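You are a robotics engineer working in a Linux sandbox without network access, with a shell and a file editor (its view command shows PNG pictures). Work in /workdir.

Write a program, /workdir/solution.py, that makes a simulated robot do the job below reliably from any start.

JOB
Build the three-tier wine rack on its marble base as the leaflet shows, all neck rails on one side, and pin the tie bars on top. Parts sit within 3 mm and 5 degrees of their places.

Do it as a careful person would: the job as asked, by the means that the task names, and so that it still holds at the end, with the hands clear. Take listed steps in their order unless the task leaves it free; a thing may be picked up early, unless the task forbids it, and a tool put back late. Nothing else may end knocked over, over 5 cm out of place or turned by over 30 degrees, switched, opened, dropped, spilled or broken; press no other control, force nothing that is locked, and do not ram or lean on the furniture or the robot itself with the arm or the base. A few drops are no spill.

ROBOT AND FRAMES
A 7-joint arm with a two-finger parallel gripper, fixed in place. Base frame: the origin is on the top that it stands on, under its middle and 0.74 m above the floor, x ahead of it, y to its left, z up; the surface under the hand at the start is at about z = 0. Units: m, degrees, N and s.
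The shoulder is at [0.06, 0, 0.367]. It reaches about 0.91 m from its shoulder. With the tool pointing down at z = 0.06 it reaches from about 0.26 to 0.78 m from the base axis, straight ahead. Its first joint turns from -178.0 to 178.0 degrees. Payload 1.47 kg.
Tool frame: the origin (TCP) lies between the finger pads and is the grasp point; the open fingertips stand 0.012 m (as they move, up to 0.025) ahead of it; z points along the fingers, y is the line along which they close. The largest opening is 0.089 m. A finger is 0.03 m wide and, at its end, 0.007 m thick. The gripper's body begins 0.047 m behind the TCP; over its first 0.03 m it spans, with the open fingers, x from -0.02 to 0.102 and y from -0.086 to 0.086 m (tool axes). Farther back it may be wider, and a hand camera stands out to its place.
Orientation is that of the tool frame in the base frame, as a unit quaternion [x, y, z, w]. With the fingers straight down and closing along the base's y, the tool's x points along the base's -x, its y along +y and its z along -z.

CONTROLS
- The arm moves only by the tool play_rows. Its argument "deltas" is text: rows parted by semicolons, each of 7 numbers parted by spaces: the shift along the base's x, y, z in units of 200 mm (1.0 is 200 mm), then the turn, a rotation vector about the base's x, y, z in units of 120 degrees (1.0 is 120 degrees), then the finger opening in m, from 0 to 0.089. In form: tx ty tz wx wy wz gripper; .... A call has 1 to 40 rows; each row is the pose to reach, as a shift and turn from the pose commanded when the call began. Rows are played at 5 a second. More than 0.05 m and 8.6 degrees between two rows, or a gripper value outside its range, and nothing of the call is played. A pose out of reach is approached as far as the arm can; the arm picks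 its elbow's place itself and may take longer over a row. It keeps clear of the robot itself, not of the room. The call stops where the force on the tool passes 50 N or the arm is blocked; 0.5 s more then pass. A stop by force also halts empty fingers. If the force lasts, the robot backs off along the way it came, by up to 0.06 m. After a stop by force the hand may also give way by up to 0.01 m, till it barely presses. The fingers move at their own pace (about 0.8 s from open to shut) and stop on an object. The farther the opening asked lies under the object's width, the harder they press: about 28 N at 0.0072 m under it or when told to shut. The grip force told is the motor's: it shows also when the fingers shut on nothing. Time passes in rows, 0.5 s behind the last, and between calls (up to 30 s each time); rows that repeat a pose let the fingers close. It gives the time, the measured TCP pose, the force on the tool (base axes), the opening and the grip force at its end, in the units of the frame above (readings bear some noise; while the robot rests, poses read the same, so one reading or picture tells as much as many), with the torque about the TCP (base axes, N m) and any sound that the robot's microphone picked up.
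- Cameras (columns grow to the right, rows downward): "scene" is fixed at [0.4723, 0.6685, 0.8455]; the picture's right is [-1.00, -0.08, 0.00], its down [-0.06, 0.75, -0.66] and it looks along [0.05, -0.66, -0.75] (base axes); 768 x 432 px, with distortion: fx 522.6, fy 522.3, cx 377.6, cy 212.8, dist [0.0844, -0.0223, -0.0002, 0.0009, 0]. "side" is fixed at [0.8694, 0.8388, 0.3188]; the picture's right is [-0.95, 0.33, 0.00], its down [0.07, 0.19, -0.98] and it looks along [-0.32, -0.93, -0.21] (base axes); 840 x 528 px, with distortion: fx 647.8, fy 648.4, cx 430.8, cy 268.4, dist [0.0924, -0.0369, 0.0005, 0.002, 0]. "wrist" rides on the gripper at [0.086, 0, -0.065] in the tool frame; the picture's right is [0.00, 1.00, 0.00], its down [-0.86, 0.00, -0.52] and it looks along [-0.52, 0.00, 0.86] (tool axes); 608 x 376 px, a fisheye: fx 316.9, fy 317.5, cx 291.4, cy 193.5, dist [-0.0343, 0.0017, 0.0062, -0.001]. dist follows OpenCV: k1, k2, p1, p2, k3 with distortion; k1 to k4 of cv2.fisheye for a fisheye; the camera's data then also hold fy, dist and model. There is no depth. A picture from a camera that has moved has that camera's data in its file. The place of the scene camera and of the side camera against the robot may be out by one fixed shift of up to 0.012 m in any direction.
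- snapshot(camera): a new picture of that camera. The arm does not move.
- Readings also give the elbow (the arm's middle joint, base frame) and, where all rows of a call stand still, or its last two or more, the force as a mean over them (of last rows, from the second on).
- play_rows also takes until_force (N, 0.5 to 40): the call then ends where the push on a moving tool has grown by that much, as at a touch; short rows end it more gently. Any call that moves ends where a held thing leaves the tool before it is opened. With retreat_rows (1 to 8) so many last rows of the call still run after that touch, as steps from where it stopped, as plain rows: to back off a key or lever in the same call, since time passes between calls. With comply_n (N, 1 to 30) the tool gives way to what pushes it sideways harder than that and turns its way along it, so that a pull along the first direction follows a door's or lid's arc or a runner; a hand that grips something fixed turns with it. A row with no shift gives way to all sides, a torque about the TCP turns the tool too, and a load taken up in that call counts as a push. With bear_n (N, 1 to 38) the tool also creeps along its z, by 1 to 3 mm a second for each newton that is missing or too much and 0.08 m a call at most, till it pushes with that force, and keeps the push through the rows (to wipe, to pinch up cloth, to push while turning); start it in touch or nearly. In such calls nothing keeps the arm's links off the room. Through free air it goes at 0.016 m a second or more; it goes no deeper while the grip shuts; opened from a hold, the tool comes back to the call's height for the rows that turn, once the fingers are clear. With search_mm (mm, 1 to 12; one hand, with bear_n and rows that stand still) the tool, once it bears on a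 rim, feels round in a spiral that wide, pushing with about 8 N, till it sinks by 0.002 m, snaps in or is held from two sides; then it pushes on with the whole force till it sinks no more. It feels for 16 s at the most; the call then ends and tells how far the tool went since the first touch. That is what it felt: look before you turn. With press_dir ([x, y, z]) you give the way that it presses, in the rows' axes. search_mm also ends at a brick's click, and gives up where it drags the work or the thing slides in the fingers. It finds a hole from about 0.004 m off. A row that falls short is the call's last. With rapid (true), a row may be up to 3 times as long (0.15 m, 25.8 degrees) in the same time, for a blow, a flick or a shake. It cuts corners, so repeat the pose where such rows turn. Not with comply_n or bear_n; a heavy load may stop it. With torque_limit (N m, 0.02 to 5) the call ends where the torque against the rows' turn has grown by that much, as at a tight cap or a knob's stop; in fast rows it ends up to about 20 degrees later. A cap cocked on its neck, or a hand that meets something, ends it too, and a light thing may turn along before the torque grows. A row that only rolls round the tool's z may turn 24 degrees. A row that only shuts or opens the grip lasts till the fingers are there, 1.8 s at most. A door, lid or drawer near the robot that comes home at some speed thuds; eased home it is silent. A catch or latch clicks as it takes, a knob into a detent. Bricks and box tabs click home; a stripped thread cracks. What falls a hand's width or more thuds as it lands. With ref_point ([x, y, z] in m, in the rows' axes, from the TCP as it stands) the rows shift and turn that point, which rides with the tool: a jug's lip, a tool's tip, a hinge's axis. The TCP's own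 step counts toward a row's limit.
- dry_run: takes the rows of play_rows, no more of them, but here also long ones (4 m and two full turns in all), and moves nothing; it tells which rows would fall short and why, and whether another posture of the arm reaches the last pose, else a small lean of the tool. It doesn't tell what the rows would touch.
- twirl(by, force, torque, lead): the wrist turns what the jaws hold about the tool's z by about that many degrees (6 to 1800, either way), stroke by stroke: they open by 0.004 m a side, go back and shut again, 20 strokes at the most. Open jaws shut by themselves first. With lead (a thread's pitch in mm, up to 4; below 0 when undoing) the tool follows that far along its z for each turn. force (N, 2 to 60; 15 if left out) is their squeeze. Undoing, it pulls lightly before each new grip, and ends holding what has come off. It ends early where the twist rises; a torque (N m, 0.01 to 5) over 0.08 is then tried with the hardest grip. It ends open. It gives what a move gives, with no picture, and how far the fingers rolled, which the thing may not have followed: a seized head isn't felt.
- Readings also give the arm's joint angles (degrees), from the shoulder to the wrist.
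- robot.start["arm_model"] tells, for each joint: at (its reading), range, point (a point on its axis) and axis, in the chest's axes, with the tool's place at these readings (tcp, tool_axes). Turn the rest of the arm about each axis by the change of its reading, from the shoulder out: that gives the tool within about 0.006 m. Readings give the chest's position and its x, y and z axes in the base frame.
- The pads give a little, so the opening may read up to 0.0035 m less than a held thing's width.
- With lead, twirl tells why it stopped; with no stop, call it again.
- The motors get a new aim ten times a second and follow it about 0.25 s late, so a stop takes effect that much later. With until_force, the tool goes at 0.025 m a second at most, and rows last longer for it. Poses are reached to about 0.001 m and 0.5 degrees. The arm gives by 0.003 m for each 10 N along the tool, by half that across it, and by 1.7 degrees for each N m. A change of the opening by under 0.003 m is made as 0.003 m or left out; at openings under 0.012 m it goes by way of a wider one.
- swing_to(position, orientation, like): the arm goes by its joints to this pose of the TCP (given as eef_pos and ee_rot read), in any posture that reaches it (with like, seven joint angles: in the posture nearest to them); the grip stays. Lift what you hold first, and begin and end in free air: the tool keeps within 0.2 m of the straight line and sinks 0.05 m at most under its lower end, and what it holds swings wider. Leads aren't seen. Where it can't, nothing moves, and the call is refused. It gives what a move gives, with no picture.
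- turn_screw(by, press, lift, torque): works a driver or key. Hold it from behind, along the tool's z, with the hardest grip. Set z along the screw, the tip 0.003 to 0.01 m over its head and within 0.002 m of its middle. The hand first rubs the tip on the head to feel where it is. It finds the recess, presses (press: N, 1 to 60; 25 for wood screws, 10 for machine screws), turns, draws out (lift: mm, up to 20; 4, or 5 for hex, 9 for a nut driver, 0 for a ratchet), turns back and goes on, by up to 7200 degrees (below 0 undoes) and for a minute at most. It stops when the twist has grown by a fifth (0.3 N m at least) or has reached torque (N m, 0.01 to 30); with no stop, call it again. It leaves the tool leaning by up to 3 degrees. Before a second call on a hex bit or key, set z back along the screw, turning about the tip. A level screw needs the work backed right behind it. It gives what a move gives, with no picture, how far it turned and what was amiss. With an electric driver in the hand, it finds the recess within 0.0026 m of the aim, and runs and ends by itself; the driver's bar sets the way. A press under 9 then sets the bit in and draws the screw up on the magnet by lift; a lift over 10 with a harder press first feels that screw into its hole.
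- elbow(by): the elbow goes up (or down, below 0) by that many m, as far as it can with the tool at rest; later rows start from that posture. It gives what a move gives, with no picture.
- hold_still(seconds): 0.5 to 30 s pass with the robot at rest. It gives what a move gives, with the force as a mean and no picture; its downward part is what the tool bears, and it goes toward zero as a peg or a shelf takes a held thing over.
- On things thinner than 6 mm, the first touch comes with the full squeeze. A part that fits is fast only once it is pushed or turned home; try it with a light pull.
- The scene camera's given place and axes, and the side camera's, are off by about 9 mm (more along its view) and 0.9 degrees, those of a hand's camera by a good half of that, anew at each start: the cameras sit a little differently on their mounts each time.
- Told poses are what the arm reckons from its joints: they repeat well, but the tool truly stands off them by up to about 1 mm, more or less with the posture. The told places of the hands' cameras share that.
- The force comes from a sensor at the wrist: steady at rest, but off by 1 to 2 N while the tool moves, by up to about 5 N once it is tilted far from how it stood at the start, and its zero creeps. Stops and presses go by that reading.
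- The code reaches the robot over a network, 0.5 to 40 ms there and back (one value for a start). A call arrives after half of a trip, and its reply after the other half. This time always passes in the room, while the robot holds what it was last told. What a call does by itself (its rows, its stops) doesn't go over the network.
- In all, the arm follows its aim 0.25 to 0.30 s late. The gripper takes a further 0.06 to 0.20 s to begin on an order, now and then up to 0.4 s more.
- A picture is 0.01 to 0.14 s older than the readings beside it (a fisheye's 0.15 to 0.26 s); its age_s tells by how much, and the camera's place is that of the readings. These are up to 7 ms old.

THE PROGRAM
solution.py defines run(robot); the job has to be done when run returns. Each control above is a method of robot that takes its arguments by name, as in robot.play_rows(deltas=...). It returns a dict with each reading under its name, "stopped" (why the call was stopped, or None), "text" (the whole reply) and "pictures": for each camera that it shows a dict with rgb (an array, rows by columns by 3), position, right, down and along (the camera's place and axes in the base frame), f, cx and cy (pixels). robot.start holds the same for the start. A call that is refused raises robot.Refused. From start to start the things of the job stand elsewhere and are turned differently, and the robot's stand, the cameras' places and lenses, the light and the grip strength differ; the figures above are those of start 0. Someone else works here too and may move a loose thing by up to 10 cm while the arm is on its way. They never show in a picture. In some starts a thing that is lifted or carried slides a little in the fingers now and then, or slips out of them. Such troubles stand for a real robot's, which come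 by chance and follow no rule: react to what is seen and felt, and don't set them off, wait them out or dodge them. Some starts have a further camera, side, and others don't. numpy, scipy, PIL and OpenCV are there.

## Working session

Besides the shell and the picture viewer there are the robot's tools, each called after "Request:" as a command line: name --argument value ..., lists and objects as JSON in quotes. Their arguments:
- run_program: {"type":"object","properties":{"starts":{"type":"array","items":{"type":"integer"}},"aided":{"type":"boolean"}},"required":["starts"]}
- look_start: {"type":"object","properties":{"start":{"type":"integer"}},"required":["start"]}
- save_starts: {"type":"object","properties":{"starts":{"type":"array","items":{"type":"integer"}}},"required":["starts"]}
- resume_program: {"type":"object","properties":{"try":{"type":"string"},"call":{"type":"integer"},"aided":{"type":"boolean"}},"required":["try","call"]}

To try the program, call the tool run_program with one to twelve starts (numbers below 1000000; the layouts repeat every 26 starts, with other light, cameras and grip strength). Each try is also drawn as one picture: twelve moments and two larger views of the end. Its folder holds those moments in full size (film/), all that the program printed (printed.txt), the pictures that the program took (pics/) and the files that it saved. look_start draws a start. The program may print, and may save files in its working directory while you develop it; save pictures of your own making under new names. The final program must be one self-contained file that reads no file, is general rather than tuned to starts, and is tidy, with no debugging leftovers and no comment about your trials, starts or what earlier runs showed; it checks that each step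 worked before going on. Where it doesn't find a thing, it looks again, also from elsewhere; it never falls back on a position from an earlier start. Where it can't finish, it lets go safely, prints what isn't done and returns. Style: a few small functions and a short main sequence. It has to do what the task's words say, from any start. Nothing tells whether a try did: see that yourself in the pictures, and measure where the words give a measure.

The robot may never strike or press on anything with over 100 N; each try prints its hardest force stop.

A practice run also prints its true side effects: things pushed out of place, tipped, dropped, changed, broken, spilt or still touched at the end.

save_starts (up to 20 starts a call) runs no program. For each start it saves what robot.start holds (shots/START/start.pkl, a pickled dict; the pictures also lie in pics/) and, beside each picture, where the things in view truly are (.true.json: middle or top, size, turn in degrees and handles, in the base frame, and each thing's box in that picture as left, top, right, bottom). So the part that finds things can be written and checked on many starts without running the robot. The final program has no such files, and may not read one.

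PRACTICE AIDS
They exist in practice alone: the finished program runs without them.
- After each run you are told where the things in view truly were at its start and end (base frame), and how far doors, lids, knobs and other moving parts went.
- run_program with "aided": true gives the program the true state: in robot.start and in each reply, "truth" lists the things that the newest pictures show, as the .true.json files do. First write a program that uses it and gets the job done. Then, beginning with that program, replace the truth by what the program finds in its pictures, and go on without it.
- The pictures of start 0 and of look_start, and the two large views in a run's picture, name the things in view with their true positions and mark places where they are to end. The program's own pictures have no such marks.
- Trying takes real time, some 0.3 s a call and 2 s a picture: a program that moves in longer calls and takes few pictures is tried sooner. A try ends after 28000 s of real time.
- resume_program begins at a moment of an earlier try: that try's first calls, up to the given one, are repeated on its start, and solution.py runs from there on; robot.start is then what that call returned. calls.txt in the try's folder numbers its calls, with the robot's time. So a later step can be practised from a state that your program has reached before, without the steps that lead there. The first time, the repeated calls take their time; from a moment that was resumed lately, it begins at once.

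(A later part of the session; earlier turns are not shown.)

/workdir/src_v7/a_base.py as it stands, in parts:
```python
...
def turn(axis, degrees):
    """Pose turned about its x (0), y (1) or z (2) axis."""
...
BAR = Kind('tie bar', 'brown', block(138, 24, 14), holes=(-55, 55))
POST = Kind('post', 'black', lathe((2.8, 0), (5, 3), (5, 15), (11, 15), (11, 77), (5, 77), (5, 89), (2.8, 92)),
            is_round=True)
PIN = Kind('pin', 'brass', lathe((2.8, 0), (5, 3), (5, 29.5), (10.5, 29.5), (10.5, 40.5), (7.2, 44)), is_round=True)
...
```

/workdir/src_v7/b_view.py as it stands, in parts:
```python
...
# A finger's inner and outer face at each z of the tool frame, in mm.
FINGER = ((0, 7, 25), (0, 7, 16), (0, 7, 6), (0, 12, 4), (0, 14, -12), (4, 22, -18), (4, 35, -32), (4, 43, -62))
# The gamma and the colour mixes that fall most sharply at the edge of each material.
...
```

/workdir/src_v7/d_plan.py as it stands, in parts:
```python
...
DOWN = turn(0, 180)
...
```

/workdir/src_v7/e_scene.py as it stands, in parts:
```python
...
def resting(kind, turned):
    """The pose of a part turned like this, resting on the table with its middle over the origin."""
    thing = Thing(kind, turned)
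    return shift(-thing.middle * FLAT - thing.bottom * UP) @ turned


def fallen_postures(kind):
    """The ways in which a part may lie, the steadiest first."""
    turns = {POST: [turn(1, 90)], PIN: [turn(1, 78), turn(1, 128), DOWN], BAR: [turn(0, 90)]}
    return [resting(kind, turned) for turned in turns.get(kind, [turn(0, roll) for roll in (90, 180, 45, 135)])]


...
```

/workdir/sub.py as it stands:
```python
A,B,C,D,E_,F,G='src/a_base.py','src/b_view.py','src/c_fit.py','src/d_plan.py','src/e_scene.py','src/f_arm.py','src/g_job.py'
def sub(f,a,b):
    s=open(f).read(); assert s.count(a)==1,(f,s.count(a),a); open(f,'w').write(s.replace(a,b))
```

```bash
cd /workdir && cat src/e_scene.py src/f_arm.py
```

```text
# ---------------------------------------------------------------- what is where

NEEDED = {HOLDER: 1, NECK: 3, BELLY: 3, BAR: 2, POST: 8, PIN: 4}
GOOD_MATCH = {BASE: 0.55, HOLDER: 0.6, NECK: 0.72, BELLY: 0.72, BAR: 0.6, POST: 0.5, PIN: 0.45}
MOUNT_FREEDOM = np.diag([0.01, 0.01, 0.01, 0.02, 0.02, 0.02])
ANYHOW = np.diag([0.02, 0.02, 0.01, 0.3, 0.3, 0.1])
WHOLE_TABLE = np.array([0.3, 0, 0]), 0.9
OFF_CENTRE, AWKWARD = 0.025, 1.8
STANDING = np.eye(4)


def leaflet_order():
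    """The parts in the order of building, each with its pose on the base."""
    corners, parts = list(product((-102, 102), (55, -55))), []
    for z in (20, 122, 224):
        parts += [(NECK, 0, 55, z), (BELLY, 0, -55, z)] + [(POST, x, y, z + 25) for x, y in corners if z < 224]
    parts += [(BAR, x, 0, 264) for x in (-102, 102)] + [(PIN, x, y, 248.5) for x, y in corners]
    return [(kind, shift(MM * np.array(place)) @ turn(2, 90 * (kind is BAR))) for kind, *place in parts]


def resting(kind, turned):
    """The pose of a part turned like this, resting on the table with its middle over the origin."""
    thing = Thing(kind, turned)
    return shift(-thing.middle * FLAT - thing.bottom * UP) @ turned


def fallen_postures(kind):
    """The ways in which a part may lie, the steadiest first."""
    turns = {POST: [turn(1, 90)], PIN: [turn(1, 78), turn(1, 128), DOWN], BAR: [turn(0, 90)]}
    return [resting(kind, turned) for turned in turns.get(kind, [turn(0, roll) for roll in (90, 180, 45, 135)])]


def propped_up(thing):
    """Copies of a lying thing: as it is, and with either end raised."""
    across, size = np.cross(thing.long_axis, UP), thing.kind.size.max()
    return [Thing(thing.kind, nudge(np.r_[abs(rise) / 2 * UP, rise / size * across], thing.middle) @ thing.pose)
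            for rise in (0, 0.03, -0.03)]


class Scene:
    """The base, the parts of the finished rack, those of them that are built, and the things that stand loose."""

    def __init__(self, views):
        found = sightings(views, BASE, STANDING, *WHOLE_TABLE, 1, 0.006)
        if not found:
            raise Setback('the marble base is not in sight')
        self.base, self.built, self.loose = found[0], [], []
        self.rack = [Thing(kind, slot) for kind, slot in leaflet_order()]
        views[0].camera.crowd = lambda thing: [PLATE, *self.others(thing)]
        self.calibrate(views, FROM_AFAR)
        self.room = Room(views, self.base)

    def calibrate(self, views, reaches):
        """Fits the camera's mount together with all known things."""
        fit(views, [[thing] for thing in self.others()], reaches, mount_freedom=MOUNT_FREEDOM)
        self.set_base(self.base.pose)
        for view in views:
            view.mask()

    def set_base(self, pose):
        self.base.pose = pose
        for part, (_, slot) in zip(self.rack, leaflet_order()):
            part.pose = pose @ slot

    def others(self, thing=None):
        return [other for other in (self.base, *self.built, *self.loose) if other is not thing]

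    def spare(self, kind):
        return [thing for thing in self.loose if thing.kind is kind]

    def missing(self, kind):
        return NEEDED[kind] > sum(thing.kind is kind for thing in self.others())

    def near(self, thing, distance):
        """The loose parts that come this near to a thing."""
        tree = cKDTree(thing.points)
        return [other for other in self.loose if other.kind is not HOLDER and tree.query(other.points)[0].min() < distance]

    def add_built(self, new):
        self.built = [part for part in self.rack if part is new or part in self.built]

    def count_as_loose(self, part):
        self.built.remove(part)
        self.loose.append(copy(part))
        return self.loose[-1]

    def to_build(self):
        return [part for part in self.rack if part not in self.built]

    def free_sockets(self):
        places = [holder.pose @ shift(socket) for holder in self.spare(HOLDER) for socket in SOCKETS]
        return [place for place in places if all(apart(place, thing.pose)[0] > 0.02 for thing in self.loose)]

    def is_vacant(self, thing):
        """Whether no known thing takes up the same space."""
        core = (thing.points + 3 * thing.middle) / 4
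        return not any((np.abs(apply(inv(other.pose), core) - UP * other.kind.size / 2) < other.kind.size / 2)
                       .all(1).mean() > 0.5 for other in self.others())

    def take_stock(self, views, centre, half):
        """Forgets what these views contradict and searches them for whatever is not accounted for."""
        if any(is_gone(view, self.base) for view in views):
            self.follow_base(views)
        for thing in self.loose[:]:
            fit(views, [[thing]], (3, 2), ON_TABLE / 10)
            if match(views, thing, trust=1) < 0.8 * GOOD_MATCH[thing.kind]:
                self.loose.remove(thing)
        self.check_rack(views)
        for fallen, kind in product((False, True), NEEDED):
            if self.missing(kind) and not (fallen and kind is HOLDER):
                self.adopt(views, self.guesses(views, kind, fallen, centre, half), fallen)

    def follow_base(self, views):
        """Finds the base where it has been moved to, with all that stands on it."""
        for found in sightings(views, BASE, STANDING, self.base.middle, 0.3, 1, 0.004):
            self.set_base(min((found.pose @ spin for spin in spins(BASE)), key=lambda pose: apart(pose, self.base.pose)[1]))
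            fit(views, [[self.base, *self.built]], FROM_AFAR)
            self.set_base(self.base.pose)

    def check_rack(self, views):
        """Brings the list of built parts into line with what the views show."""
        for part in self.built[::-1]:
            is_on_top = part.middle[2] > self.built[-1].middle[2] - 0.01
            if is_on_top and not is_in_place(views, part, trust=3):
                self.built.remove(part)
                self.adopt(views, [locate(views, part, SLIGHTLY, FROM_AFAR)[0]], fallen=False)
                for pin in filter(part.bears, self.built[:]):
                    self.count_as_loose(pin)
        for part in self.to_build()[:4]:
            if self.missing(part.kind) and is_in_place(views, part, trust=-1):
                self.add_built(part)

    def guesses(self, views, kind, fallen, centre, half):
        """Where things of this kind may stand or lie: in sockets, on the table, the holder, the base or the top tier."""
        guesses = [Thing(kind, place) for place in self.free_sockets() if kind.is_round and not fallen]
        top_rail = [part for part in self.built if part.kind is NECK][-1:]
        floors = [(slab, slab.top) for slab in (self.base, *self.spare(HOLDER))]
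        floors += [(self.base, part.top) for part in top_rail]
        for posture in fallen_postures(kind) * fallen + [STANDING] * (fallen or kind is not POST):
            found = [thing for thing in sightings(views, kind, posture, centre, half, 40)
                     if self.room.is_at_hand(thing.middle) and not any(s.is_under(thing.middle) for s, _ in floors)]
            guesses += islice(filter(self.is_vacant, found), 8)
            for slab, z in floors * fallen:
                found = sightings(views, kind, shift(z * UP) @ posture, slab.middle, 0.28, 40)
                guesses += [thing for thing in found if slab.is_under(thing.middle) and self.is_vacant(thing)][:4]
        return guesses

    def adopt(self, views, guesses, fallen):
        """Fits the guesses to the views and keeps the convincing ones, best first; fallen ones may also be propped up."""
        rated = []
        for thing in guesses:
            fit(views, [[thing]])
            rated.append((match(views, thing), thing))
            for propped in propped_up(thing) * fallen:
                fit(views, [[propped]], (12, 8, 5, 3, 2, 2), ANYHOW)
                rated.append((match(views, propped) - 0.08 - (propped.bottom < -0.004), propped))
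        for score, thing in sorted(rated, key=lambda pair: -pair[0]):
            twin = {NECK: BELLY, BELLY: NECK}.get(thing.kind)
            if score > (0.5 if fallen else GOOD_MATCH[thing.kind]) and self.missing(thing.kind) and self.is_vacant(thing):
                if not twin or score > match(views, Thing(twin, thing.pose)) - 0.08 * fallen:
                    self.loose.append(locate(views, thing, ON_TABLE)[0])

    def cost_later(self, thing, bound=AWKWARD, off_centre=OFF_CENTRE):
        """How awkward, up to a bound, the thing would be to build in as the last of its kind."""
        last = max(k for k, part in enumerate(self.rack) if part.kind is thing.kind)
        left = [other for other in self.loose if other.kind in (HOLDER, *(part.kind for part in self.rack[last + 1:]))]
        others = [self.base, *self.rack[:last], *left]
        plan = plan_move(self.room, thing, [self.rack[last].pose], others, off_centre, bound)
        return plan.cost if plan else bound

    def parking_places(self, kind, posture):
        """Places with room all round to set a part down in this posture, the best first."""
        room, shape, rated = self.room, Thing(kind, posture).points[::5], []
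        obstacles = Obstacles(room, self.others() + self.rack)
        for bearing, radius, yaw in product(range(-126, 109, 6), np.arange(0.33, 0.64, 0.05), range(0, 360, 45)):
            place = from_polar(bearing, radius, 0, yaw) @ DOWN
            points = apply(place, shape) * FLAT
            gap = min(room.read(room.clutter, points).min(), room.read(room.edge, points).min() / 3)
            if gap > 0.015:
                gap = min(gap, obstacles.distances(points).min(), obstacles.distances(points + 0.15 * UP).min() / 3, 0.05)
                rated += [(apart(place, self.base.pose)[0] + abs(radius - 0.5) - 30 * gap, place)] * int(gap > 0.015)
        return [place @ posture for _, place in sorted(rated, key=lambda pair: pair[0])[:120:3]]

    def standing_places(self, kind):
        sockets = self.free_sockets() * kind.is_round
        return sockets if kind is POST else sockets[::2] + self.parking_places(kind, STANDING)

    def can_lift(self, thing):
        around, everything = Obstacles(self.room, self.others(thing)), Obstacles(self.room, self.others())
        return any(best_pick(thing, grip, around, everything) for _, _, grip in grips(thing.kind))

    def plan_parking(self, thing):
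        """A plan that brings a thing nearer to standing upright in the open, or None.

        What cannot be righted at once goes by way of other places: a rail on its side has to stand on its end first.
        """
        kind, others = thing.kind, self.others(thing)

        def plan(start, ends):
            return plan_move(self.room, Thing(kind, start), ends, others)

        if not self.can_lift(thing):
            return None
        handy = (place for place in self.standing_places(kind) if self.cost_later(Thing(kind, place)) < AWKWARD)
        goals = list(islice(handy, 8))
        for posture in [resting(kind, turn(1, 90))] * (not kind.is_round) + fallen_postures(kind)[:2]:
            if (found := plan(thing.pose, goals)) or thing.upright:
                return found
            goals += list(islice((place for place in self.parking_places(kind, posture) if plan(place, goals)), 6))
        return plan(thing.pose, goals)

    def is_barred_by_rack(self, thing):
        without = copy(self)
        without.built = []
        if without.can_lift(thing):
            return bool(self.built and without.plan_parking(thing))
        return bool(self.built and plan_drag(self.room, thing, without.others(thing)))


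# ---------------------------------------------------------------- the arm

class Arm:
    """The robot, moved by tool poses. Its load is the thing in the jaws, and its grip the tool in that thing's frame."""

    def __init__(self, robot):
        self.robot, self.jaws, self.load, self.grip = robot, WIDE_OPEN, None, None
        self.note(robot.start)
        self.aim = self.pose
        self.camera = Camera(self.picture())

    def note(self, reading):
        self.pose = shift(reading['eef_pos'], Rotation.from_quat(reading['ee_rot']).as_matrix())
        self.opening, self.joints = reading['opening'], reading['joint angles']
        if self.load:
            self.load.pose = self.pose @ inv(self.grip)

    def row(self, pose):
        turning = Rotation.from_matrix(pose[:3, :3] @ self.aim[:3, :3].T).as_rotvec(degrees=True)
        return ' '.join(f'{value:.5f}' for value in (*(pose - self.aim)[:3, 3] / 0.2, *turning / 120, self.jaws))

    def call(self, control, aim, **arguments):
        """Runs a control that is to end at this pose and checks the load; returns why it stopped short, if it did."""
        try:
            reading = control(**arguments)
        except self.robot.Refused as refusal:
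            raise Cramped(f'a move was refused: {refusal}') from refusal
        self.note(reading)
        stop = reading['stopped'] or next((key for key in reading if key.startswith('out of reach')), '')
        self.aim = self.pose if stop else aim
        if self.load and ('left the tool' in stop or self.opening < width(self.load.kind, self.grip) - 0.006):
            dropped, self.load = self.load, None
            raise Lost(f'the {dropped.kind.name} slipped out of the fingers', dropped)
        return stop

    def play(self, poses, **guard):
        """Goes through the poses; returns whether it got to the last without the guard feeling a touch."""
        for chunk in (poses[first:first + 22] for first in range(0, len(poses), 22)):
            stop = self.call(self.robot.play_rows, chunk[-1], deltas=';'.join(map(self.row, chunk)), **guard)
            if 'as much as was asked' in stop:
                return False
            if stop:
                raise (Cramped if stop.startswith('out of reach') else Setback)(stop)
        return True

    def move(self, *poses, step=0.015, **guard):
        """Goes straight through these corner poses and comes to rest."""
        return self.play(route([self.aim, *poses], step) + [poses[-1]] * 2, **guard)

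    def set_jaws(self, opening):
        self.jaws = opening
        self.play([self.aim] * 3)

    def raise_elbow(self):
        if abs(self.joints[2]) > 25:
            self.note(self.robot.elbow(by=0.3))
            self.play([self.aim] * 2)

    @property
    def wrist_flipped(self):
        return abs(self.joints[4]) > 100 and self.joints[5] < -10

    @property
    def shoulder_flipped(self):
        return abs(self.joints[2]) > 100

    def tool_pose(self, joints):
        model = self.robot.start['arm_model']
        pose = shift(model['tcp'], np.transpose(model['tool_axes']))
        for angle, at, axis, point in reversed(list(zip(joints, model['at'], model['axis'], model['point']))):
            pose = nudge(np.radians(angle - at) * np.r_[0, 0, 0, axis], np.array(point)) @ pose
        return shift(self.robot.start['chest position']) @ pose

    def swing(self, joints, halvings=3):
        """Goes by the joints to these angles; a way that is refused as a whole is gone in halves."""
        pose = self.tool_pose(joints)
        try:
            self.call(self.robot.swing_to, pose, position=pose[:3, 3].tolist(), like=joints.tolist(),
                      orientation=Rotation.from_matrix(pose[:3, :3]).as_quat().tolist())
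        except Cramped:
            if not halvings:
                raise
            self.swing((joints + self.joints) / 2, halvings - 1)
            self.swing(joints, halvings - 1)

    def unwind(self, pose):
        """Goes to the pose from a wrist that may be turned by half a turn, the way that the last joint allows."""
        start = polar(self.aim)
        start[3] -= 360 * round((start[3] + self.joints[6]) / 360)
        self.play(sweep(start, polar(pose)))
        self.raise_elbow()

    def picture(self):
        return self.robot.snapshot(camera='wrist')['pictures']['wrist']

    def look(self):
        """A view from where the arm rests in free air, which is also where later rows count from."""
        self.aim = self.pose
        return View(self.camera, self.picture(), self.pose, self.opening)
```

```bash
cd /workdir && cat src/g_job.py; cat build.py; cat sub.py; cat dry.py
```

```text
# ---------------------------------------------------------------- looking round

NEAR_RING, FAR_RING = (0.40, 0.38, 12), (0.52, 0.40, 42)  # the tool's radius, height and outward lean
WRIST_RING, SHOULDER_RING = (0.46, 0.45, 45), (0.42, 0.50, -10)  # where these joints swing round with little sway
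DRAWN_IN, REACHING_OUT = (-24, 0, 135, 0, 57, 0), (-17, 0, 130, 0, 36, 0)  # joints 2 to 7, with the elbow up


def on_ring(bearing, radius, height, lean, twist=0, back=0.0):
    return from_polar(bearing, radius, height, twist) @ shift([back, 0, 0]) @ turn(1, lean)


def table_share(views, bearing, radii):
    """The share of these places along a bearing where some view shows the table."""
    places = np.array([from_polar(bearing, radius, 0, 0)[:3, 3] for radius in radii])
    pixels = [view.project(places) for view in views]
    return np.mean(np.any([v.in_sight(p) & (v.likeness('table', p) > 0.5) for v, p in zip(views, pixels)], 0))


def first_views(arm):
    """Views from high up to both sides, as far as the table goes."""
    middle = np.clip(polar(arm.pose)[0], -110, 90)
    arm.unwind(on_ring(middle, *SHOULDER_RING))
    with suppress(Cramped):
        arm.swing(np.r_[middle, DRAWN_IN], halvings=0)
    arm.move(on_ring(middle, *NEAR_RING))
    views = [arm.look()]
    for end in (118, -135):
        for bearing in np.linspace(middle, end, int(abs(end - middle) / 35) + 2)[1:]:
            if table_share(views, bearing, np.linspace(0.25, 0.55, 16)) < 0.15:
                break
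            arm.move(on_ring(bearing, *NEAR_RING), step=0.04)
            arm.raise_elbow()
            views.append(arm.look())
    return views


class Scout:
    """Takes the arm about without touching anything and keeps the scene up to date."""

    def __init__(self, arm):
        self.arm, self.scene = arm, None

    def obstacles(self):
        return Obstacles(self.scene.room, self.scene.others(self.arm.load))

    def carried(self):
        arm = self.arm
        return apply(inv(arm.grip), arm.load.kind.rings.reshape(-1, 3)) if arm.load else NO_LOAD

    def room_at(self, pose):
        return self.obstacles().clearance(pose, WIDE_OPEN, self.carried()) if strain(pose) < np.inf else 0

    def try_travel(self, pose):
        """Heads for the pose; returns whether the arm got there in a good posture."""
        arm = self.arm
        with suppress(Cramped):
            arm.play(transit(arm.aim, pose, self.obstacles(), max(arm.opening, arm.jaws), self.carried()) + [pose] * 3)
            arm.raise_elbow()
            return not arm.wrist_flipped
        return False

    def travel(self, pose):
        if self.arm.shoulder_flipped and not self.arm.load:
            with suppress(Cramped):
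                self.limber_up()
        if not self.try_travel(pose):
            self.limber_up()
            if not self.try_travel(pose):
                raise Cramped('the arm cannot get there')

    def limber_up(self):
        """Brings the arm back into its usual posture, high up where there is room to swing."""
        arm = self.arm
        for bearing in polar(arm.aim)[0] + np.array(sorted(range(-120, 121, 20), key=abs)):
            if min(self.room_at(on_ring(bearing, radius, 0.42, 30)) for radius in (0.46, 0.62)) > 0.07:
                self.try_travel(on_ring(bearing, *WRIST_RING if arm.wrist_flipped else SHOULDER_RING))
                joints = np.r_[bearing, REACHING_OUT]
                way = map(arm.tool_pose, np.linspace(arm.joints, joints, 30)[2:])
                if all(self.obstacles().clearance(pose, arm.opening, self.carried()) > 0.015 for pose in way):
                    with suppress(Cramped):
                        return arm.swing(joints)
        raise Cramped('the arm cannot be unwound')

    def view_from(self, poses):
        """A list with the view from the first of these poses that is free, if there is one."""
        for pose in map(at_ease, poses):
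            if self.room_at(pose) > 0.03:
                self.travel(pose)
                if self.arm.jaws < WIDE_OPEN:
                    self.arm.set_jaws(WIDE_OPEN)
                return [self.arm.look()]
        return []

    def ring_views(self, ring):
        """Views along the table's whole width at the distance that this ring looks at."""
        (radius, height, lean), room, bearings = ring, self.scene.room, np.arange(-130, 116, 5)
        places = np.array([from_polar(bearing, radius + lean / 200, 0, 0)[:3, 3] for bearing in bearings])
        bearings = bearings[room.read(room.edge, places) > 0.03]
        groups = np.array_split(bearings, len(bearings) // 7 + 1) if len(bearings) else []
        return [view for group in groups
                for view in self.view_from(on_ring(group.mean(), radius - back, height, lean) for back in (0, 0.1))]

    def close_views(self, centre):
        """Views of a place from three sides."""
        bearing, radius = polar(shift(centre))[:2]
        heights = (0.24, 0.3, 0.36, 0.42) if centre[2] < 0.18 else (0.42, 0.38)
        return [view for twist in np.array([110, 0, -110]) * np.copysign(1, polar(self.arm.aim)[3])
                for view in self.view_from(on_ring(bearing, radius, z, 10, twist, 0.05) for z in heights)]

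    def survey(self):
        """Finds the base, the room and the parts."""
        views = first_views(self.arm)
        self.scene = scene = Scene(views)
        views += self.ring_views(FAR_RING) + self.close_views(scene.base.middle)
        scene.calibrate(views, FROM_AFAR)
        if match(views, scene.base) < GOOD_MATCH[BASE]:
            raise Setback('the marble base is not seen clearly')
        scene.room = Room(views, scene.base)
        scene.take_stock(views, *WHOLE_TABLE)
        scene.calibrate(views, (3, 2, 2))
        if any(map(scene.missing, NEEDED)):
            self.search([*scene.spare(HOLDER), scene.base][0].middle)
        scene.room.account_for(scene.loose)

    def search(self, centre):
        """Looks round a place, and over the whole table if anything is still not accounted for."""
        views = self.close_views(centre)
        if views:
            self.scene.take_stock(views, centre, 0.36)
        if any(map(self.scene.missing, NEEDED)):
            self.scene.take_stock(views + self.ring_views(NEAR_RING) + self.ring_views(FAR_RING), *WHOLE_TABLE)

    def glance(self):
        """A view in which the things near the hand are still in their places."""
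        view = self.arm.look()
        for thing in (self.scene.base, *self.scene.loose):
            near = length((thing.points - self.arm.pose[:3, 3]) * FLAT).min() < 0.2
            if near and thing is not self.arm.load and is_gone(view, thing):
                raise Lost(f'the {thing.kind.name} is not where it was', thing)
        return view


# ---------------------------------------------------------------- building

FEEL_ROUND = ((0, 0), (0, 0), (0, 2.5), (0, -2.5), (0, 5), (0, -5), (2.5, 0), (-2.5, 0))  # mm across and along the pads
PRESS = np.array([-0.0006, 0, -0.002])  # outward, sideways, up: the arm yields outward as it presses down
PUSH = {PIN: 6}  # N; a pin that is pushed harder onto a rim swings away between the pads


class Builder(Scout):
    """Moves the parts."""
    has_room = False

    def pick(self, thing, plan):
        arm, name = self.arm, thing.kind.name
        self.travel(way_out(thing, thing.pose @ plan.grip, plan.swerve)[-1])
        arm.set_jaws(plan.opening)
        seen, score = locate([self.glance()], thing, ON_TABLE / 4, trust=1)
        if score < 0.4 or length(seen.points - thing.points).max() > 0.006:
            raise Lost(f'the {name} is not where it was', thing)
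        thing.pose = seen.pose
        way = way_out(thing, thing.pose @ plan.grip, plan.swerve)
        try:
            if arm.move(*way[::-1], step=0.005, until_force=6):
                arm.set_jaws(0)
            if not self.is_gripped(thing, plan.grip):
                arm.set_jaws(plan.opening)
                raise Lost(f'the {name} could not be gripped', thing)
            arm.load, arm.grip = thing, plan.grip
            arm.move(*way[1:])
        except Setback:
            self.scene.room.failed_poses.append(way[0])
            arm.move(*[pose for pose in way[:-1] if pose[2, 3] > arm.pose[2, 3]], way[-1])
            if not arm.load:
                raise

    def is_gripped(self, thing, grip):
        """Whether the jaws have shut on the thing, and on a rail or a bar at the intended spot along it."""
        if abs(self.arm.opening - width(thing.kind, grip)) > 0.003:
            return False
        return thing.kind.is_round or not thing.upright or is_in_place([self.arm.look()], thing)

    def check_grip(self, view):
        """Notes it if the load has slid between the pads."""
        arm, axes = self.arm, self.arm.pose[:3, :3]
        seen, score = locate([view], arm.load, SLIGHTLY, FROM_AFAR)
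        if score > 0.42 and length((seen.points - arm.load.points) @ axes[:, ::2]).mean() > 0.0025:
            between_pads = np.kron(np.eye(2), axes) * [0.01, 0.001, 0.01, 0, 0.1, 0]
            arm.load.pose = locate([view], arm.load, between_pads, FROM_AFAR)[0].pose
            arm.grip = inv(arm.load.pose) @ arm.pose

    def sight_goal(self, view, support, goal):
        """The goal as its support stands in the view, drawn a little toward the ideal so that the rack stays plumb."""
        seen = measure([view], support, ON_TABLE / 20) @ goal if support else goal
        return shift(np.clip((goal - seen)[:3, 3] / 2, -0.0007, 0.0007)) @ seen

    def thread(self, bar, goal, seat):
        """Feeds the pin's tip into the loose bar's hole and draws both over the goal; returns whether it went in."""
        arm, mouth = self.arm, goal[:3, 3] * FLAT + bar.top * UP
        arm.move(shift(-0.025 * FLAT * seat[:3, 0]) @ arm.aim)
        hole = find_hole(arm.look(), mouth)
        if hole is None:
            raise Lost('the hole of the tie bar is not over that of the rail', bar)
        above, within = (shift(hole - mouth + height * UP) @ seat for height in (0.036, 0.021))
        arm.move(shift(0.005 * UP) @ above, above)
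        return arm.move(within, shift(0.02 * UP) @ seat, step=0.0008, until_force=PUSH[PIN])

    def place(self, goal, support):
        """Seats the load at the goal, on these things or else on the table, and lets go."""
        arm, kind = self.arm, self.arm.load.kind
        goal = best_place(kind, goal, arm.grip, self.obstacles())[1]
        if goal is None:
            raise Setback(f'the {kind.name} cannot be set down as it is held')
        self.travel(shift(HOVER * UP) @ goal @ arm.grip)
        bar = next((part for part in support if part.kind is BAR and part.bears(Thing(kind, goal))), None)
        for offset in FEEL_ROUND:
            view = self.glance()
            self.check_grip(view)
            seen = self.sight_goal(view, support, goal)
            seat = shift(MM * turn(2, heading(arm.pose[:, 1]))[:3, :2] @ offset) @ seen @ arm.grip
            if self.thread(bar, seen, seat) if bar else arm.move(shift(0.034 * UP) @ seat):
                pressed = shift(apply(turn(2, polar(seat)[0]), PRESS)) @ seat
                arm.move(seat, pressed, step=0.002, until_force=PUSH.get(kind, 15))
            if arm.pose[2, 3] < seat[2, 3] + (0.0055 if support else 0.02):
                return self.let_go()
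            arm.move(shift(HOVER * UP) @ seat)
        raise Lost(f'the {kind.name} does not go home', Thing(kind, goal))

    def let_go(self):
        arm, thing = self.arm, self.arm.load
        arm.move(arm.pose)
        arm.load = None
        arm.set_jaws(width(thing.kind, arm.grip) + RELEASE)
        rise = thing.top + 0.01 - arm_balls(arm.pose, arm.opening)[:, 2].min()
        arm.move(shift(min(rise, HOVER) * UP) @ arm.aim)

    def set_down(self, place):
        """Leaves the load at a place on the table or in the holder."""
        thing, in_holder = self.arm.load, any(apart(place, socket)[0] < MM for socket in self.scene.free_sockets())
        self.place(place, self.scene.spare(HOLDER) if in_holder else [])
        thing.pose = place

    def free_hand(self):
        """Sets the load down at a good place, or else on whatever lies below it."""
        arm, kind, obstacles = self.arm, self.arm.load.kind, self.obstacles()
        places = self.scene.standing_places(kind) + self.scene.parking_places(kind, fallen_postures(kind)[0])
        for place in islice((place for place in places if best_place(kind, place, arm.grip, obstacles)[0] < np.inf), 3):
            with suppress(Setback):
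                self.set_down(place)
            if not arm.load:
                return
        arm.move(shift(-arm.pose[2, 3] * UP) @ arm.aim, step=0.003, until_force=4)
        self.let_go()

    def park(self, thing):
        """Brings a thing to where it is easier to take; returns whether there was a way."""
        plan = self.scene.plan_parking(thing)
        if plan:
            self.pick(thing, plan)
            self.set_down(plan.goal)
        return bool(plan)

    def drag(self, thing):
        """Draws a thing that the jaws cannot get round toward the open; returns whether there was a way."""
        arm, stroke = self.arm, plan_drag(self.scene.room, thing, self.scene.others(thing))
        if stroke:
            start, end = stroke
            self.scene.room.failed_poses.append(start)
            arm.set_jaws(0)
            self.travel(shift(HOVER * UP) @ start)
            if arm.move(shift(0.004 * UP) @ start, step=0.004, until_force=6):
                arm.play([start] * 3 + route(stroke, 0.0025), bear_n=4, press_dir=[0, 0, -1], until_force=15)
            arm.aim = arm.pose
            arm.move(shift(HOVER * UP) @ arm.pose)
            self.scene.loose.remove(thing)
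            self.search(end[:3, 3] * FLAT)
        return bool(stroke)

    def disentangle(self, things):
        """Parks one of these things or else a neighbour that is in their way; returns whether there was a way."""
        neighbours = [other for thing in things for other in self.scene.near(thing, 0.03)]
        return any(map(self.park, dict.fromkeys([*things, *neighbours])))

    def take_down(self):
        """Takes the last part off the rack again; returns whether there was a way."""
        return self.park(self.scene.count_as_loose(self.scene.built[-1]))

    def make_room(self):
        """Rights the parts that have fallen and moves away those that the finished tiers would hem in."""
        scene, strokes_left = self.scene, 6
        for _ in range(40):
            parts = sorted((thing for thing in scene.loose if thing.kind is not HOLDER), key=lambda t: -t.middle[2])
            awkward = [thing for thing in parts if scene.cost_later(thing) >= AWKWARD]
            if self.disentangle(awkward):
                continue
            stranded = [thing for thing in awkward if scene.cost_later(thing, np.inf, np.inf) == np.inf]
            if strokes_left and any(map(self.drag, stranded)):
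                strokes_left -= 1
            elif any(map(scene.is_barred_by_rack, stranded)) and self.take_down():
                strokes_left += 1
            else:
                break
        self.has_room = True

    def fetch(self, part):
        """Takes up a thing to serve as this part, first of all one that is or would be in the rack's way."""
        scene = self.scene
        for _ in range(6):
            things = scene.near(part, 0.01) or scene.spare(part.kind)
            plans = {thing: plan_move(scene.room, thing, [part.pose], scene.others(thing), OFF_CENTRE)
                     for thing in things if thing.kind is part.kind}
            if any(plans.values()):
                thing = min(filter(plans.get, plans), key=lambda t: plans[t].cost - 0.9 * scene.cost_later(t))
                return self.pick(thing, plans[thing])
            if not self.disentangle(things):
                break
        raise Setback(f'there is no {part.kind.name} that can be taken')

    def add_part(self):
        """Builds in the next part and looks whether it sits in its place."""
        scene = self.scene
        if len(scene.built) >= 2 and not self.has_room:
            self.make_room()
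        for part in scene.to_build()[:1]:
            self.fetch(part)
            thing = self.arm.load
            self.place(part.pose, [scene.base, *scene.built])
            scene.loose.remove(thing)
            scene.add_built(part)
            if not is_in_place([self.arm.look()], part):
                raise Lost(f'the {part.kind.name} is not seen in its place', part)

    def inspect(self):
        """Looks the whole rack over from above, which leaves the hand clear of it."""
        self.scene.check_rack(self.close_views(self.scene.base.middle + 0.25 * UP))

    def recover(self, trouble):
        """Empties the hand and finds out how things stand after a setback."""
        lost = trouble.thing if isinstance(trouble, Lost) else self.scene.base
        self.scene.loose, self.has_room = [thing for thing in self.scene.loose if thing is not lost], False
        if isinstance(trouble, Cramped):
            self.limber_up()
        if self.arm.load:
            self.free_hand()
        self.search(lost.middle)

    def persist(self, step):
        """Does a step, and tries it afresh after a setback."""
        trouble = None
        for _ in range(16):
            try:
                if trouble and self.scene:
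                    self.recover(trouble)
                return step()
            except Setback as setback:
                trouble = setback
                print(f'Setback: {trouble}.')
        raise Stuck(str(trouble))


def run(robot):
    builder = Builder(Arm(robot))
    try:
        builder.persist(builder.survey)
        for _ in range(3):
            for _ in builder.scene.to_build():
                builder.persist(builder.add_part)
            builder.persist(builder.inspect)
            if not builder.scene.to_build():
                print('The wine rack is built and pinned.')
                return
        raise Stuck('parts do not stay in their places')
    except Stuck as reason:
        with suppress(Setback):
            if builder.arm.load:
                builder.free_hand()
        left = [part.kind.name for part in builder.scene.to_build()] if builder.scene else ['everything']
        print(f'Not done, because {reason}. Still to be fitted: {", ".join(left)}.')


import sys,glob
fs=sorted(glob.glob('src/[a-y]_*.py'))+(['src/z_dev.py'] if 'final' not in sys.argv else [])
s=''.join(open(f).read() for f in fs)
if 'final' not in sys.argv and len(sys.argv)>1: s=s.replace('_STRESS = {}','_STRESS = '+sys.argv[1])
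open('solution.py','w').write(s); compile(s,'solution.py','exec'); print(len(s.splitlines()),'lines')
A,B,C,D,E_,F,G='src/a_base.py','src/b_view.py','src/c_fit.py','src/d_plan.py','src/e_scene.py','src/f_arm.py','src/g_job.py'
def sub(f,a,b):
    s=open(f).read(); assert s.count(a)==1,(f,s.count(a),a); open(f,'w').write(s.replace(a,b))
from dev import *
class FakeArm:
    load=None; grip=None; jaws=opening=WIDE_OPEN
class Dry(Builder):
    def travel(s,pose):
        a=s.arm; rows=transit(a.aim,pose,s.obstacles(),a.opening,s.carried()); ob=s.obstacles()
        g=min(ob.clearance(x,a.opening,s.carried()) for x in rows)
        if g<0.004: s.out.append('gap%.0f'%(g*1000))
        a.aim=a.pose=pose
    def pick(s,thing,plan):
        a=s.arm; s.travel(way_out(thing,thing.pose@plan.grip,plan.swerve)[-1]); a.load,a.grip=thing,plan.grip; a.opening=width(thing.kind,plan.grip); thing.pose=a.pose@inv(a.grip)
        if plan.cost>1.5: s.out.append('%s%.1f'%(thing.kind.name[:2],plan.cost))
    def place(s,goal,support):
        a=s.arm; goal=best_place(a.load.kind,goal,a.grip,s.obstacles())[1]; s.travel(shift(HOVER*UP)@goal@a.grip); t=a.load; t.pose=goal; a.load=None; a.opening+=RELEASE
        P=goal@a.grip; rise=t.points[:,2].max()+0.01-arm_balls(P,a.opening)[:,2].min(); a.aim=a.pose=shift(min(rise,HOVER)*UP)@P
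    def set_down(s,place): s.out.append('P(%s@%d)'%(s.arm.load.kind.name[:2],len(s.scene.built))); Builder.set_down(s,place)
    def drag(s,t):
        st=plan_drag(s.scene.room,t,s.scene.others(t))
        if st:
            s.arm.opening=0; s.travel(shift(HOVER*UP)@st[0]); d=(st[1]-st[0])[:3,3]; ax=t.long_axis*FLAT; low=arm_balls(st[0],0)[:,2].min()<t.points[:,2].min()+0.006
            t.pose=shift(0.6*d if low else 0.23*d+0.77*ax*(ax@d) if t.kind.is_round else d)@t.pose; s.arm.aim=s.arm.pose=shift(HOVER*UP)@st[1]; s.out.append('rake' if low else 'drag')
        return bool(st)
def dry(sc):
    import dev; dev.is_in_place=lambda *a,**k:True
    a=FakeArm(); a.aim=a.pose=on_ring(0,*NEAR_RING); a.look=lambda:None; b=Dry(a); b.scene=sc; b.out=[]; t0=time.time()
    try:
        for _ in sc.to_build(): b.add_part()
    except Setback as e: b.out.append('FAIL %d %s'%(len(sc.built),e))
    return ' '.join(b.out)+' %.0fs'%(time.time()-t0)
def first_scene(s):
    r=Run(s); sc=r.scene(r.first)
    if s<216: sc.room=Room(r.views(2,r.first-1),sc.base)
    return sc
if __name__=='__main__':
    for s in map(int,sys.argv[1:]): print(s,s%26,dry(first_scene(s)),flush=True)
```

```bash
cd /workdir && cp -r src src_v8pre && python3 - <<'E'
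from sub import *
sub(B,"""FINGER = ((0, 7, 25), (0, 7, 16), (0, 7, 6), (0, 12, 4), (0, 14, -12), (4, 22, -18), (4, 35, -32), (4, 43, -62))""",
"""FINGER = ((0, 7, 25), (0, 7, 19), (0, 7, 13), (0, 12, 11), (0, 12, 1), (0, 14, -12), (4, 22, -18), (4, 35, -32),
          (4, 43, -62))""")
sub(E_,"""    turns = {POST: [turn(1, 90)], PIN: [turn(1, 78), turn(1, 128), DOWN], BAR: [turn(0, 90)]}
    return [resting(kind, turned) for turned in turns.get(kind, [turn(0, roll) for roll in (90, 180, 45, 135)])]
""","""    turns = {POST: [(1, 90)], PIN: [(1, 78), (1, 128), (0, 180)], BAR: [(0, 90), (1, 90)]}
    of_rails = [(0, 90), (0, 180), (0, 45), (0, 135), (1, 90)]
    return [resting(kind, turn(axis, degrees)) for axis, degrees in turns.get(kind, of_rails)]
""")
sub(E_,"""        for posture in [resting(kind, turn(1, 90))] * (not kind.is_round) + fallen_postures(kind)[:2]:
""","""        for posture in fallen_postures(kind)[-1:] * (not kind.is_round) + fallen_postures(kind)[:2]:
""")
E
python3 build.py; cat dev.py | head -70; (python3 dry.py 234 209 236 237 212 213 240 215 216 217 218 219 220 > dryA.txt 2>&1 &) ; (python3 dry.py 221 222 223 224 225 226 227 228 229 230 231 232 233 > dryB.txt 2>&1 &); sleep 560; cat dryA.txt dryB.txt
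```

```text
1639 lines
import glob
exec(''.join(open(f).read() for f in sorted(glob.glob('/workdir/src/[a-y]_*.py'))+['/workdir/common.py']))
STAND=[PLATE,PEDESTAL]; Room.failed_poses=()
KINDS={k.name:k for k in (BASE,HOLDER,NECK,BELLY,BAR,POST,PIN)}
class Run:
    def __init__(s,name):
        s.dir=sorted(glob.glob(f'/workdir/runs/*start{name}/log.pkl'))[-1][:-8] if isinstance(name,int) else '/workdir/runs/'+name
        s.d=pickle.load(open(s.dir+'/log.pkl','rb')); s.pics={e[1]:e for e in s.d['log'] if e[0]=='pic'}; s.calls={e[1]:e for e in s.d['log'] if e[0]=='call'}
        s.cam=Camera(s.picture(min(s.pics))); s.cam.mount=s.pics[max(s.pics)][5]
        s.first=next((n for n in s.pics if len(s.pics[n][6])>1),None)
    def picture(s,n):
        p=dict(s.pics[n][2]); p['rgb']=cv2.imdecode(np.frombuffer(p['jpg'],np.uint8),1)[...,::-1]; return p
    def near(s,n): return min(s.pics,key=lambda k:abs(k-n))
    def view(s,n):
        e=s.pics[n]; v=View(s.cam,s.picture(n),e[3],e[4]); v.crowd=[Thing(KINDS[k],p.copy()) for k,p,r in e[6]]
        v.held=next((t for t,x in zip(v.crowd,e[6]) if x[2]=='held'),None); v.n=n; return v
    def use(s,v): s.cam.crowd=lambda t:[o for o in v.crowd if o is not t]; return v
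    def views(s,a,b): return [s.view(n) for n in s.pics if a<=n<=b]
    def scene(s,n=None):
        st=s.d['end'] if n is None else s.pics[s.near(n)][6]; sc=Scene.__new__(Scene); T=[(Thing(KINDS[k],p.copy()),r) for k,p,r in st]
        sc.base=T[0][0]; sc.rack=[Thing(k,p) for k,p in leaflet_order()]; sc.set_base(sc.base.pose)
        sc.built=[min(sc.rack,key=lambda p:length(p.middle-t.middle)) for t,r in T[1:] if r=='built']; sc.loose=[t for t,r in T[1:] if r!='built']
        sc.room=Room.__new__(Room); vars(sc.room).update({k:Thing(dict(leaflet=LEAFLET,wall=WALL,sill=SILL)[k],v) if v.shape==(4,4) else np.float32(v) for k,v in s.d['room'].items()}); s.cam.crowd=lambda t:[PLATE,*sc.others(t)]
        if not hasattr(sc.room,'sill') and isinstance(getattr(sc.room,'wall',0),Thing): sc.room.wall.pose=sc.room.wall.pose@shift([-0.5,0,0])@turn(1,6)@shift([0.51,0,0]); sc.room.sill=Thing(SILL,shift(0.347*UP)@sc.room.wall.pose)
        return sc
    def show(s,ns,out='v/a.png',cols=3,scale=1,marks=True):
        ns=[s.near(n) for n in ns]; V=[s.view(n) for n in ns]; mont([draw(s.use(v),v.crowd if marks else [],scale) for v in V],out,cols,labels=ns)
234 0 ti1.7 69s
209 1 P(be@2) P(be@2) 98s
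236 2 be1.7 P(be@2) ti1.8 75s
237 3 ti3.4 P(ti@2) ti1.8 69s
212 4 P(ne@2) ne1.7 P(ne@2) be2.0 P(be@2) 86s
213 5 be1.5 P(ne@2) be2.2 P(be@2) be2.0 P(be@2) P(ti@2) 127s
221 13 ti1.6 P(ti@2) be1.6 51s
222 14 P(be@2) ti1.7 90s
223 15 be1.9 P(be@2) 58s
224 16 ne1.5 be1.5 P(be@2) be2.0 P(be@2) 96s
225 17 P(pi@2) be2.2 P(be@2) P(ti@2) 79s
226 18 be1.9 gap3 ti2.1 85s
```

```bash
cd /workdir && awk 'length>120{print FILENAME":"FNR": "length}' src/[a-y]_*.py; sleep 540; tail -n +7 dryA.txt dryB.txt
```

```text
src/b_view.py:50: 124
src/d_plan.py:116: 121
src/d_plan.py:354: 122
src/d_plan.py:365: 126
src/d_plan.py:374: 131
src/e_scene.py:78: 123
src/e_scene.py:117: 124
src/e_scene.py:135: 121
src/e_scene.py:150: 122
src/e_scene.py:160: 122
src/e_scene.py:181: 122
src/f_arm.py:4: 121
==> dryA.txt <==
240 6 ti1.6 ti2.8 P(ti@15) 73s
215 7 P(ti@2) ti2.7 P(ti@2) 72s
216 8 P(pi@2) P(be@2) P(be@2) ti1.6 ti1.7 97s
217 9 be1.8 P(be@2) be1.9 P(be@2) ti2.5 P(ti@2) 79s
218 10 be1.9 P(be@2) be1.7 P(be@2) 66s
219 11 be2.1 P(be@2) ti2.3 P(ti@2) 88s
220 12 P(be@2) ti1.9 P(ti@2) gap3 88s

==> dryB.txt <==
227 19 gap2 gap3 163s
228 20 P(pi@2) P(ne@2) be1.6 P(be@2) 88s
229 21 P(be@2) P(be@2) 81s
230 22 P(ne@2) be1.6 P(be@2) 84s
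231 23 P(ne@2) be2.3 P(be@2) ti2.0 P(ti@2) 102s
232 24 ti3.2 P(ti@2) be1.5 66s
```

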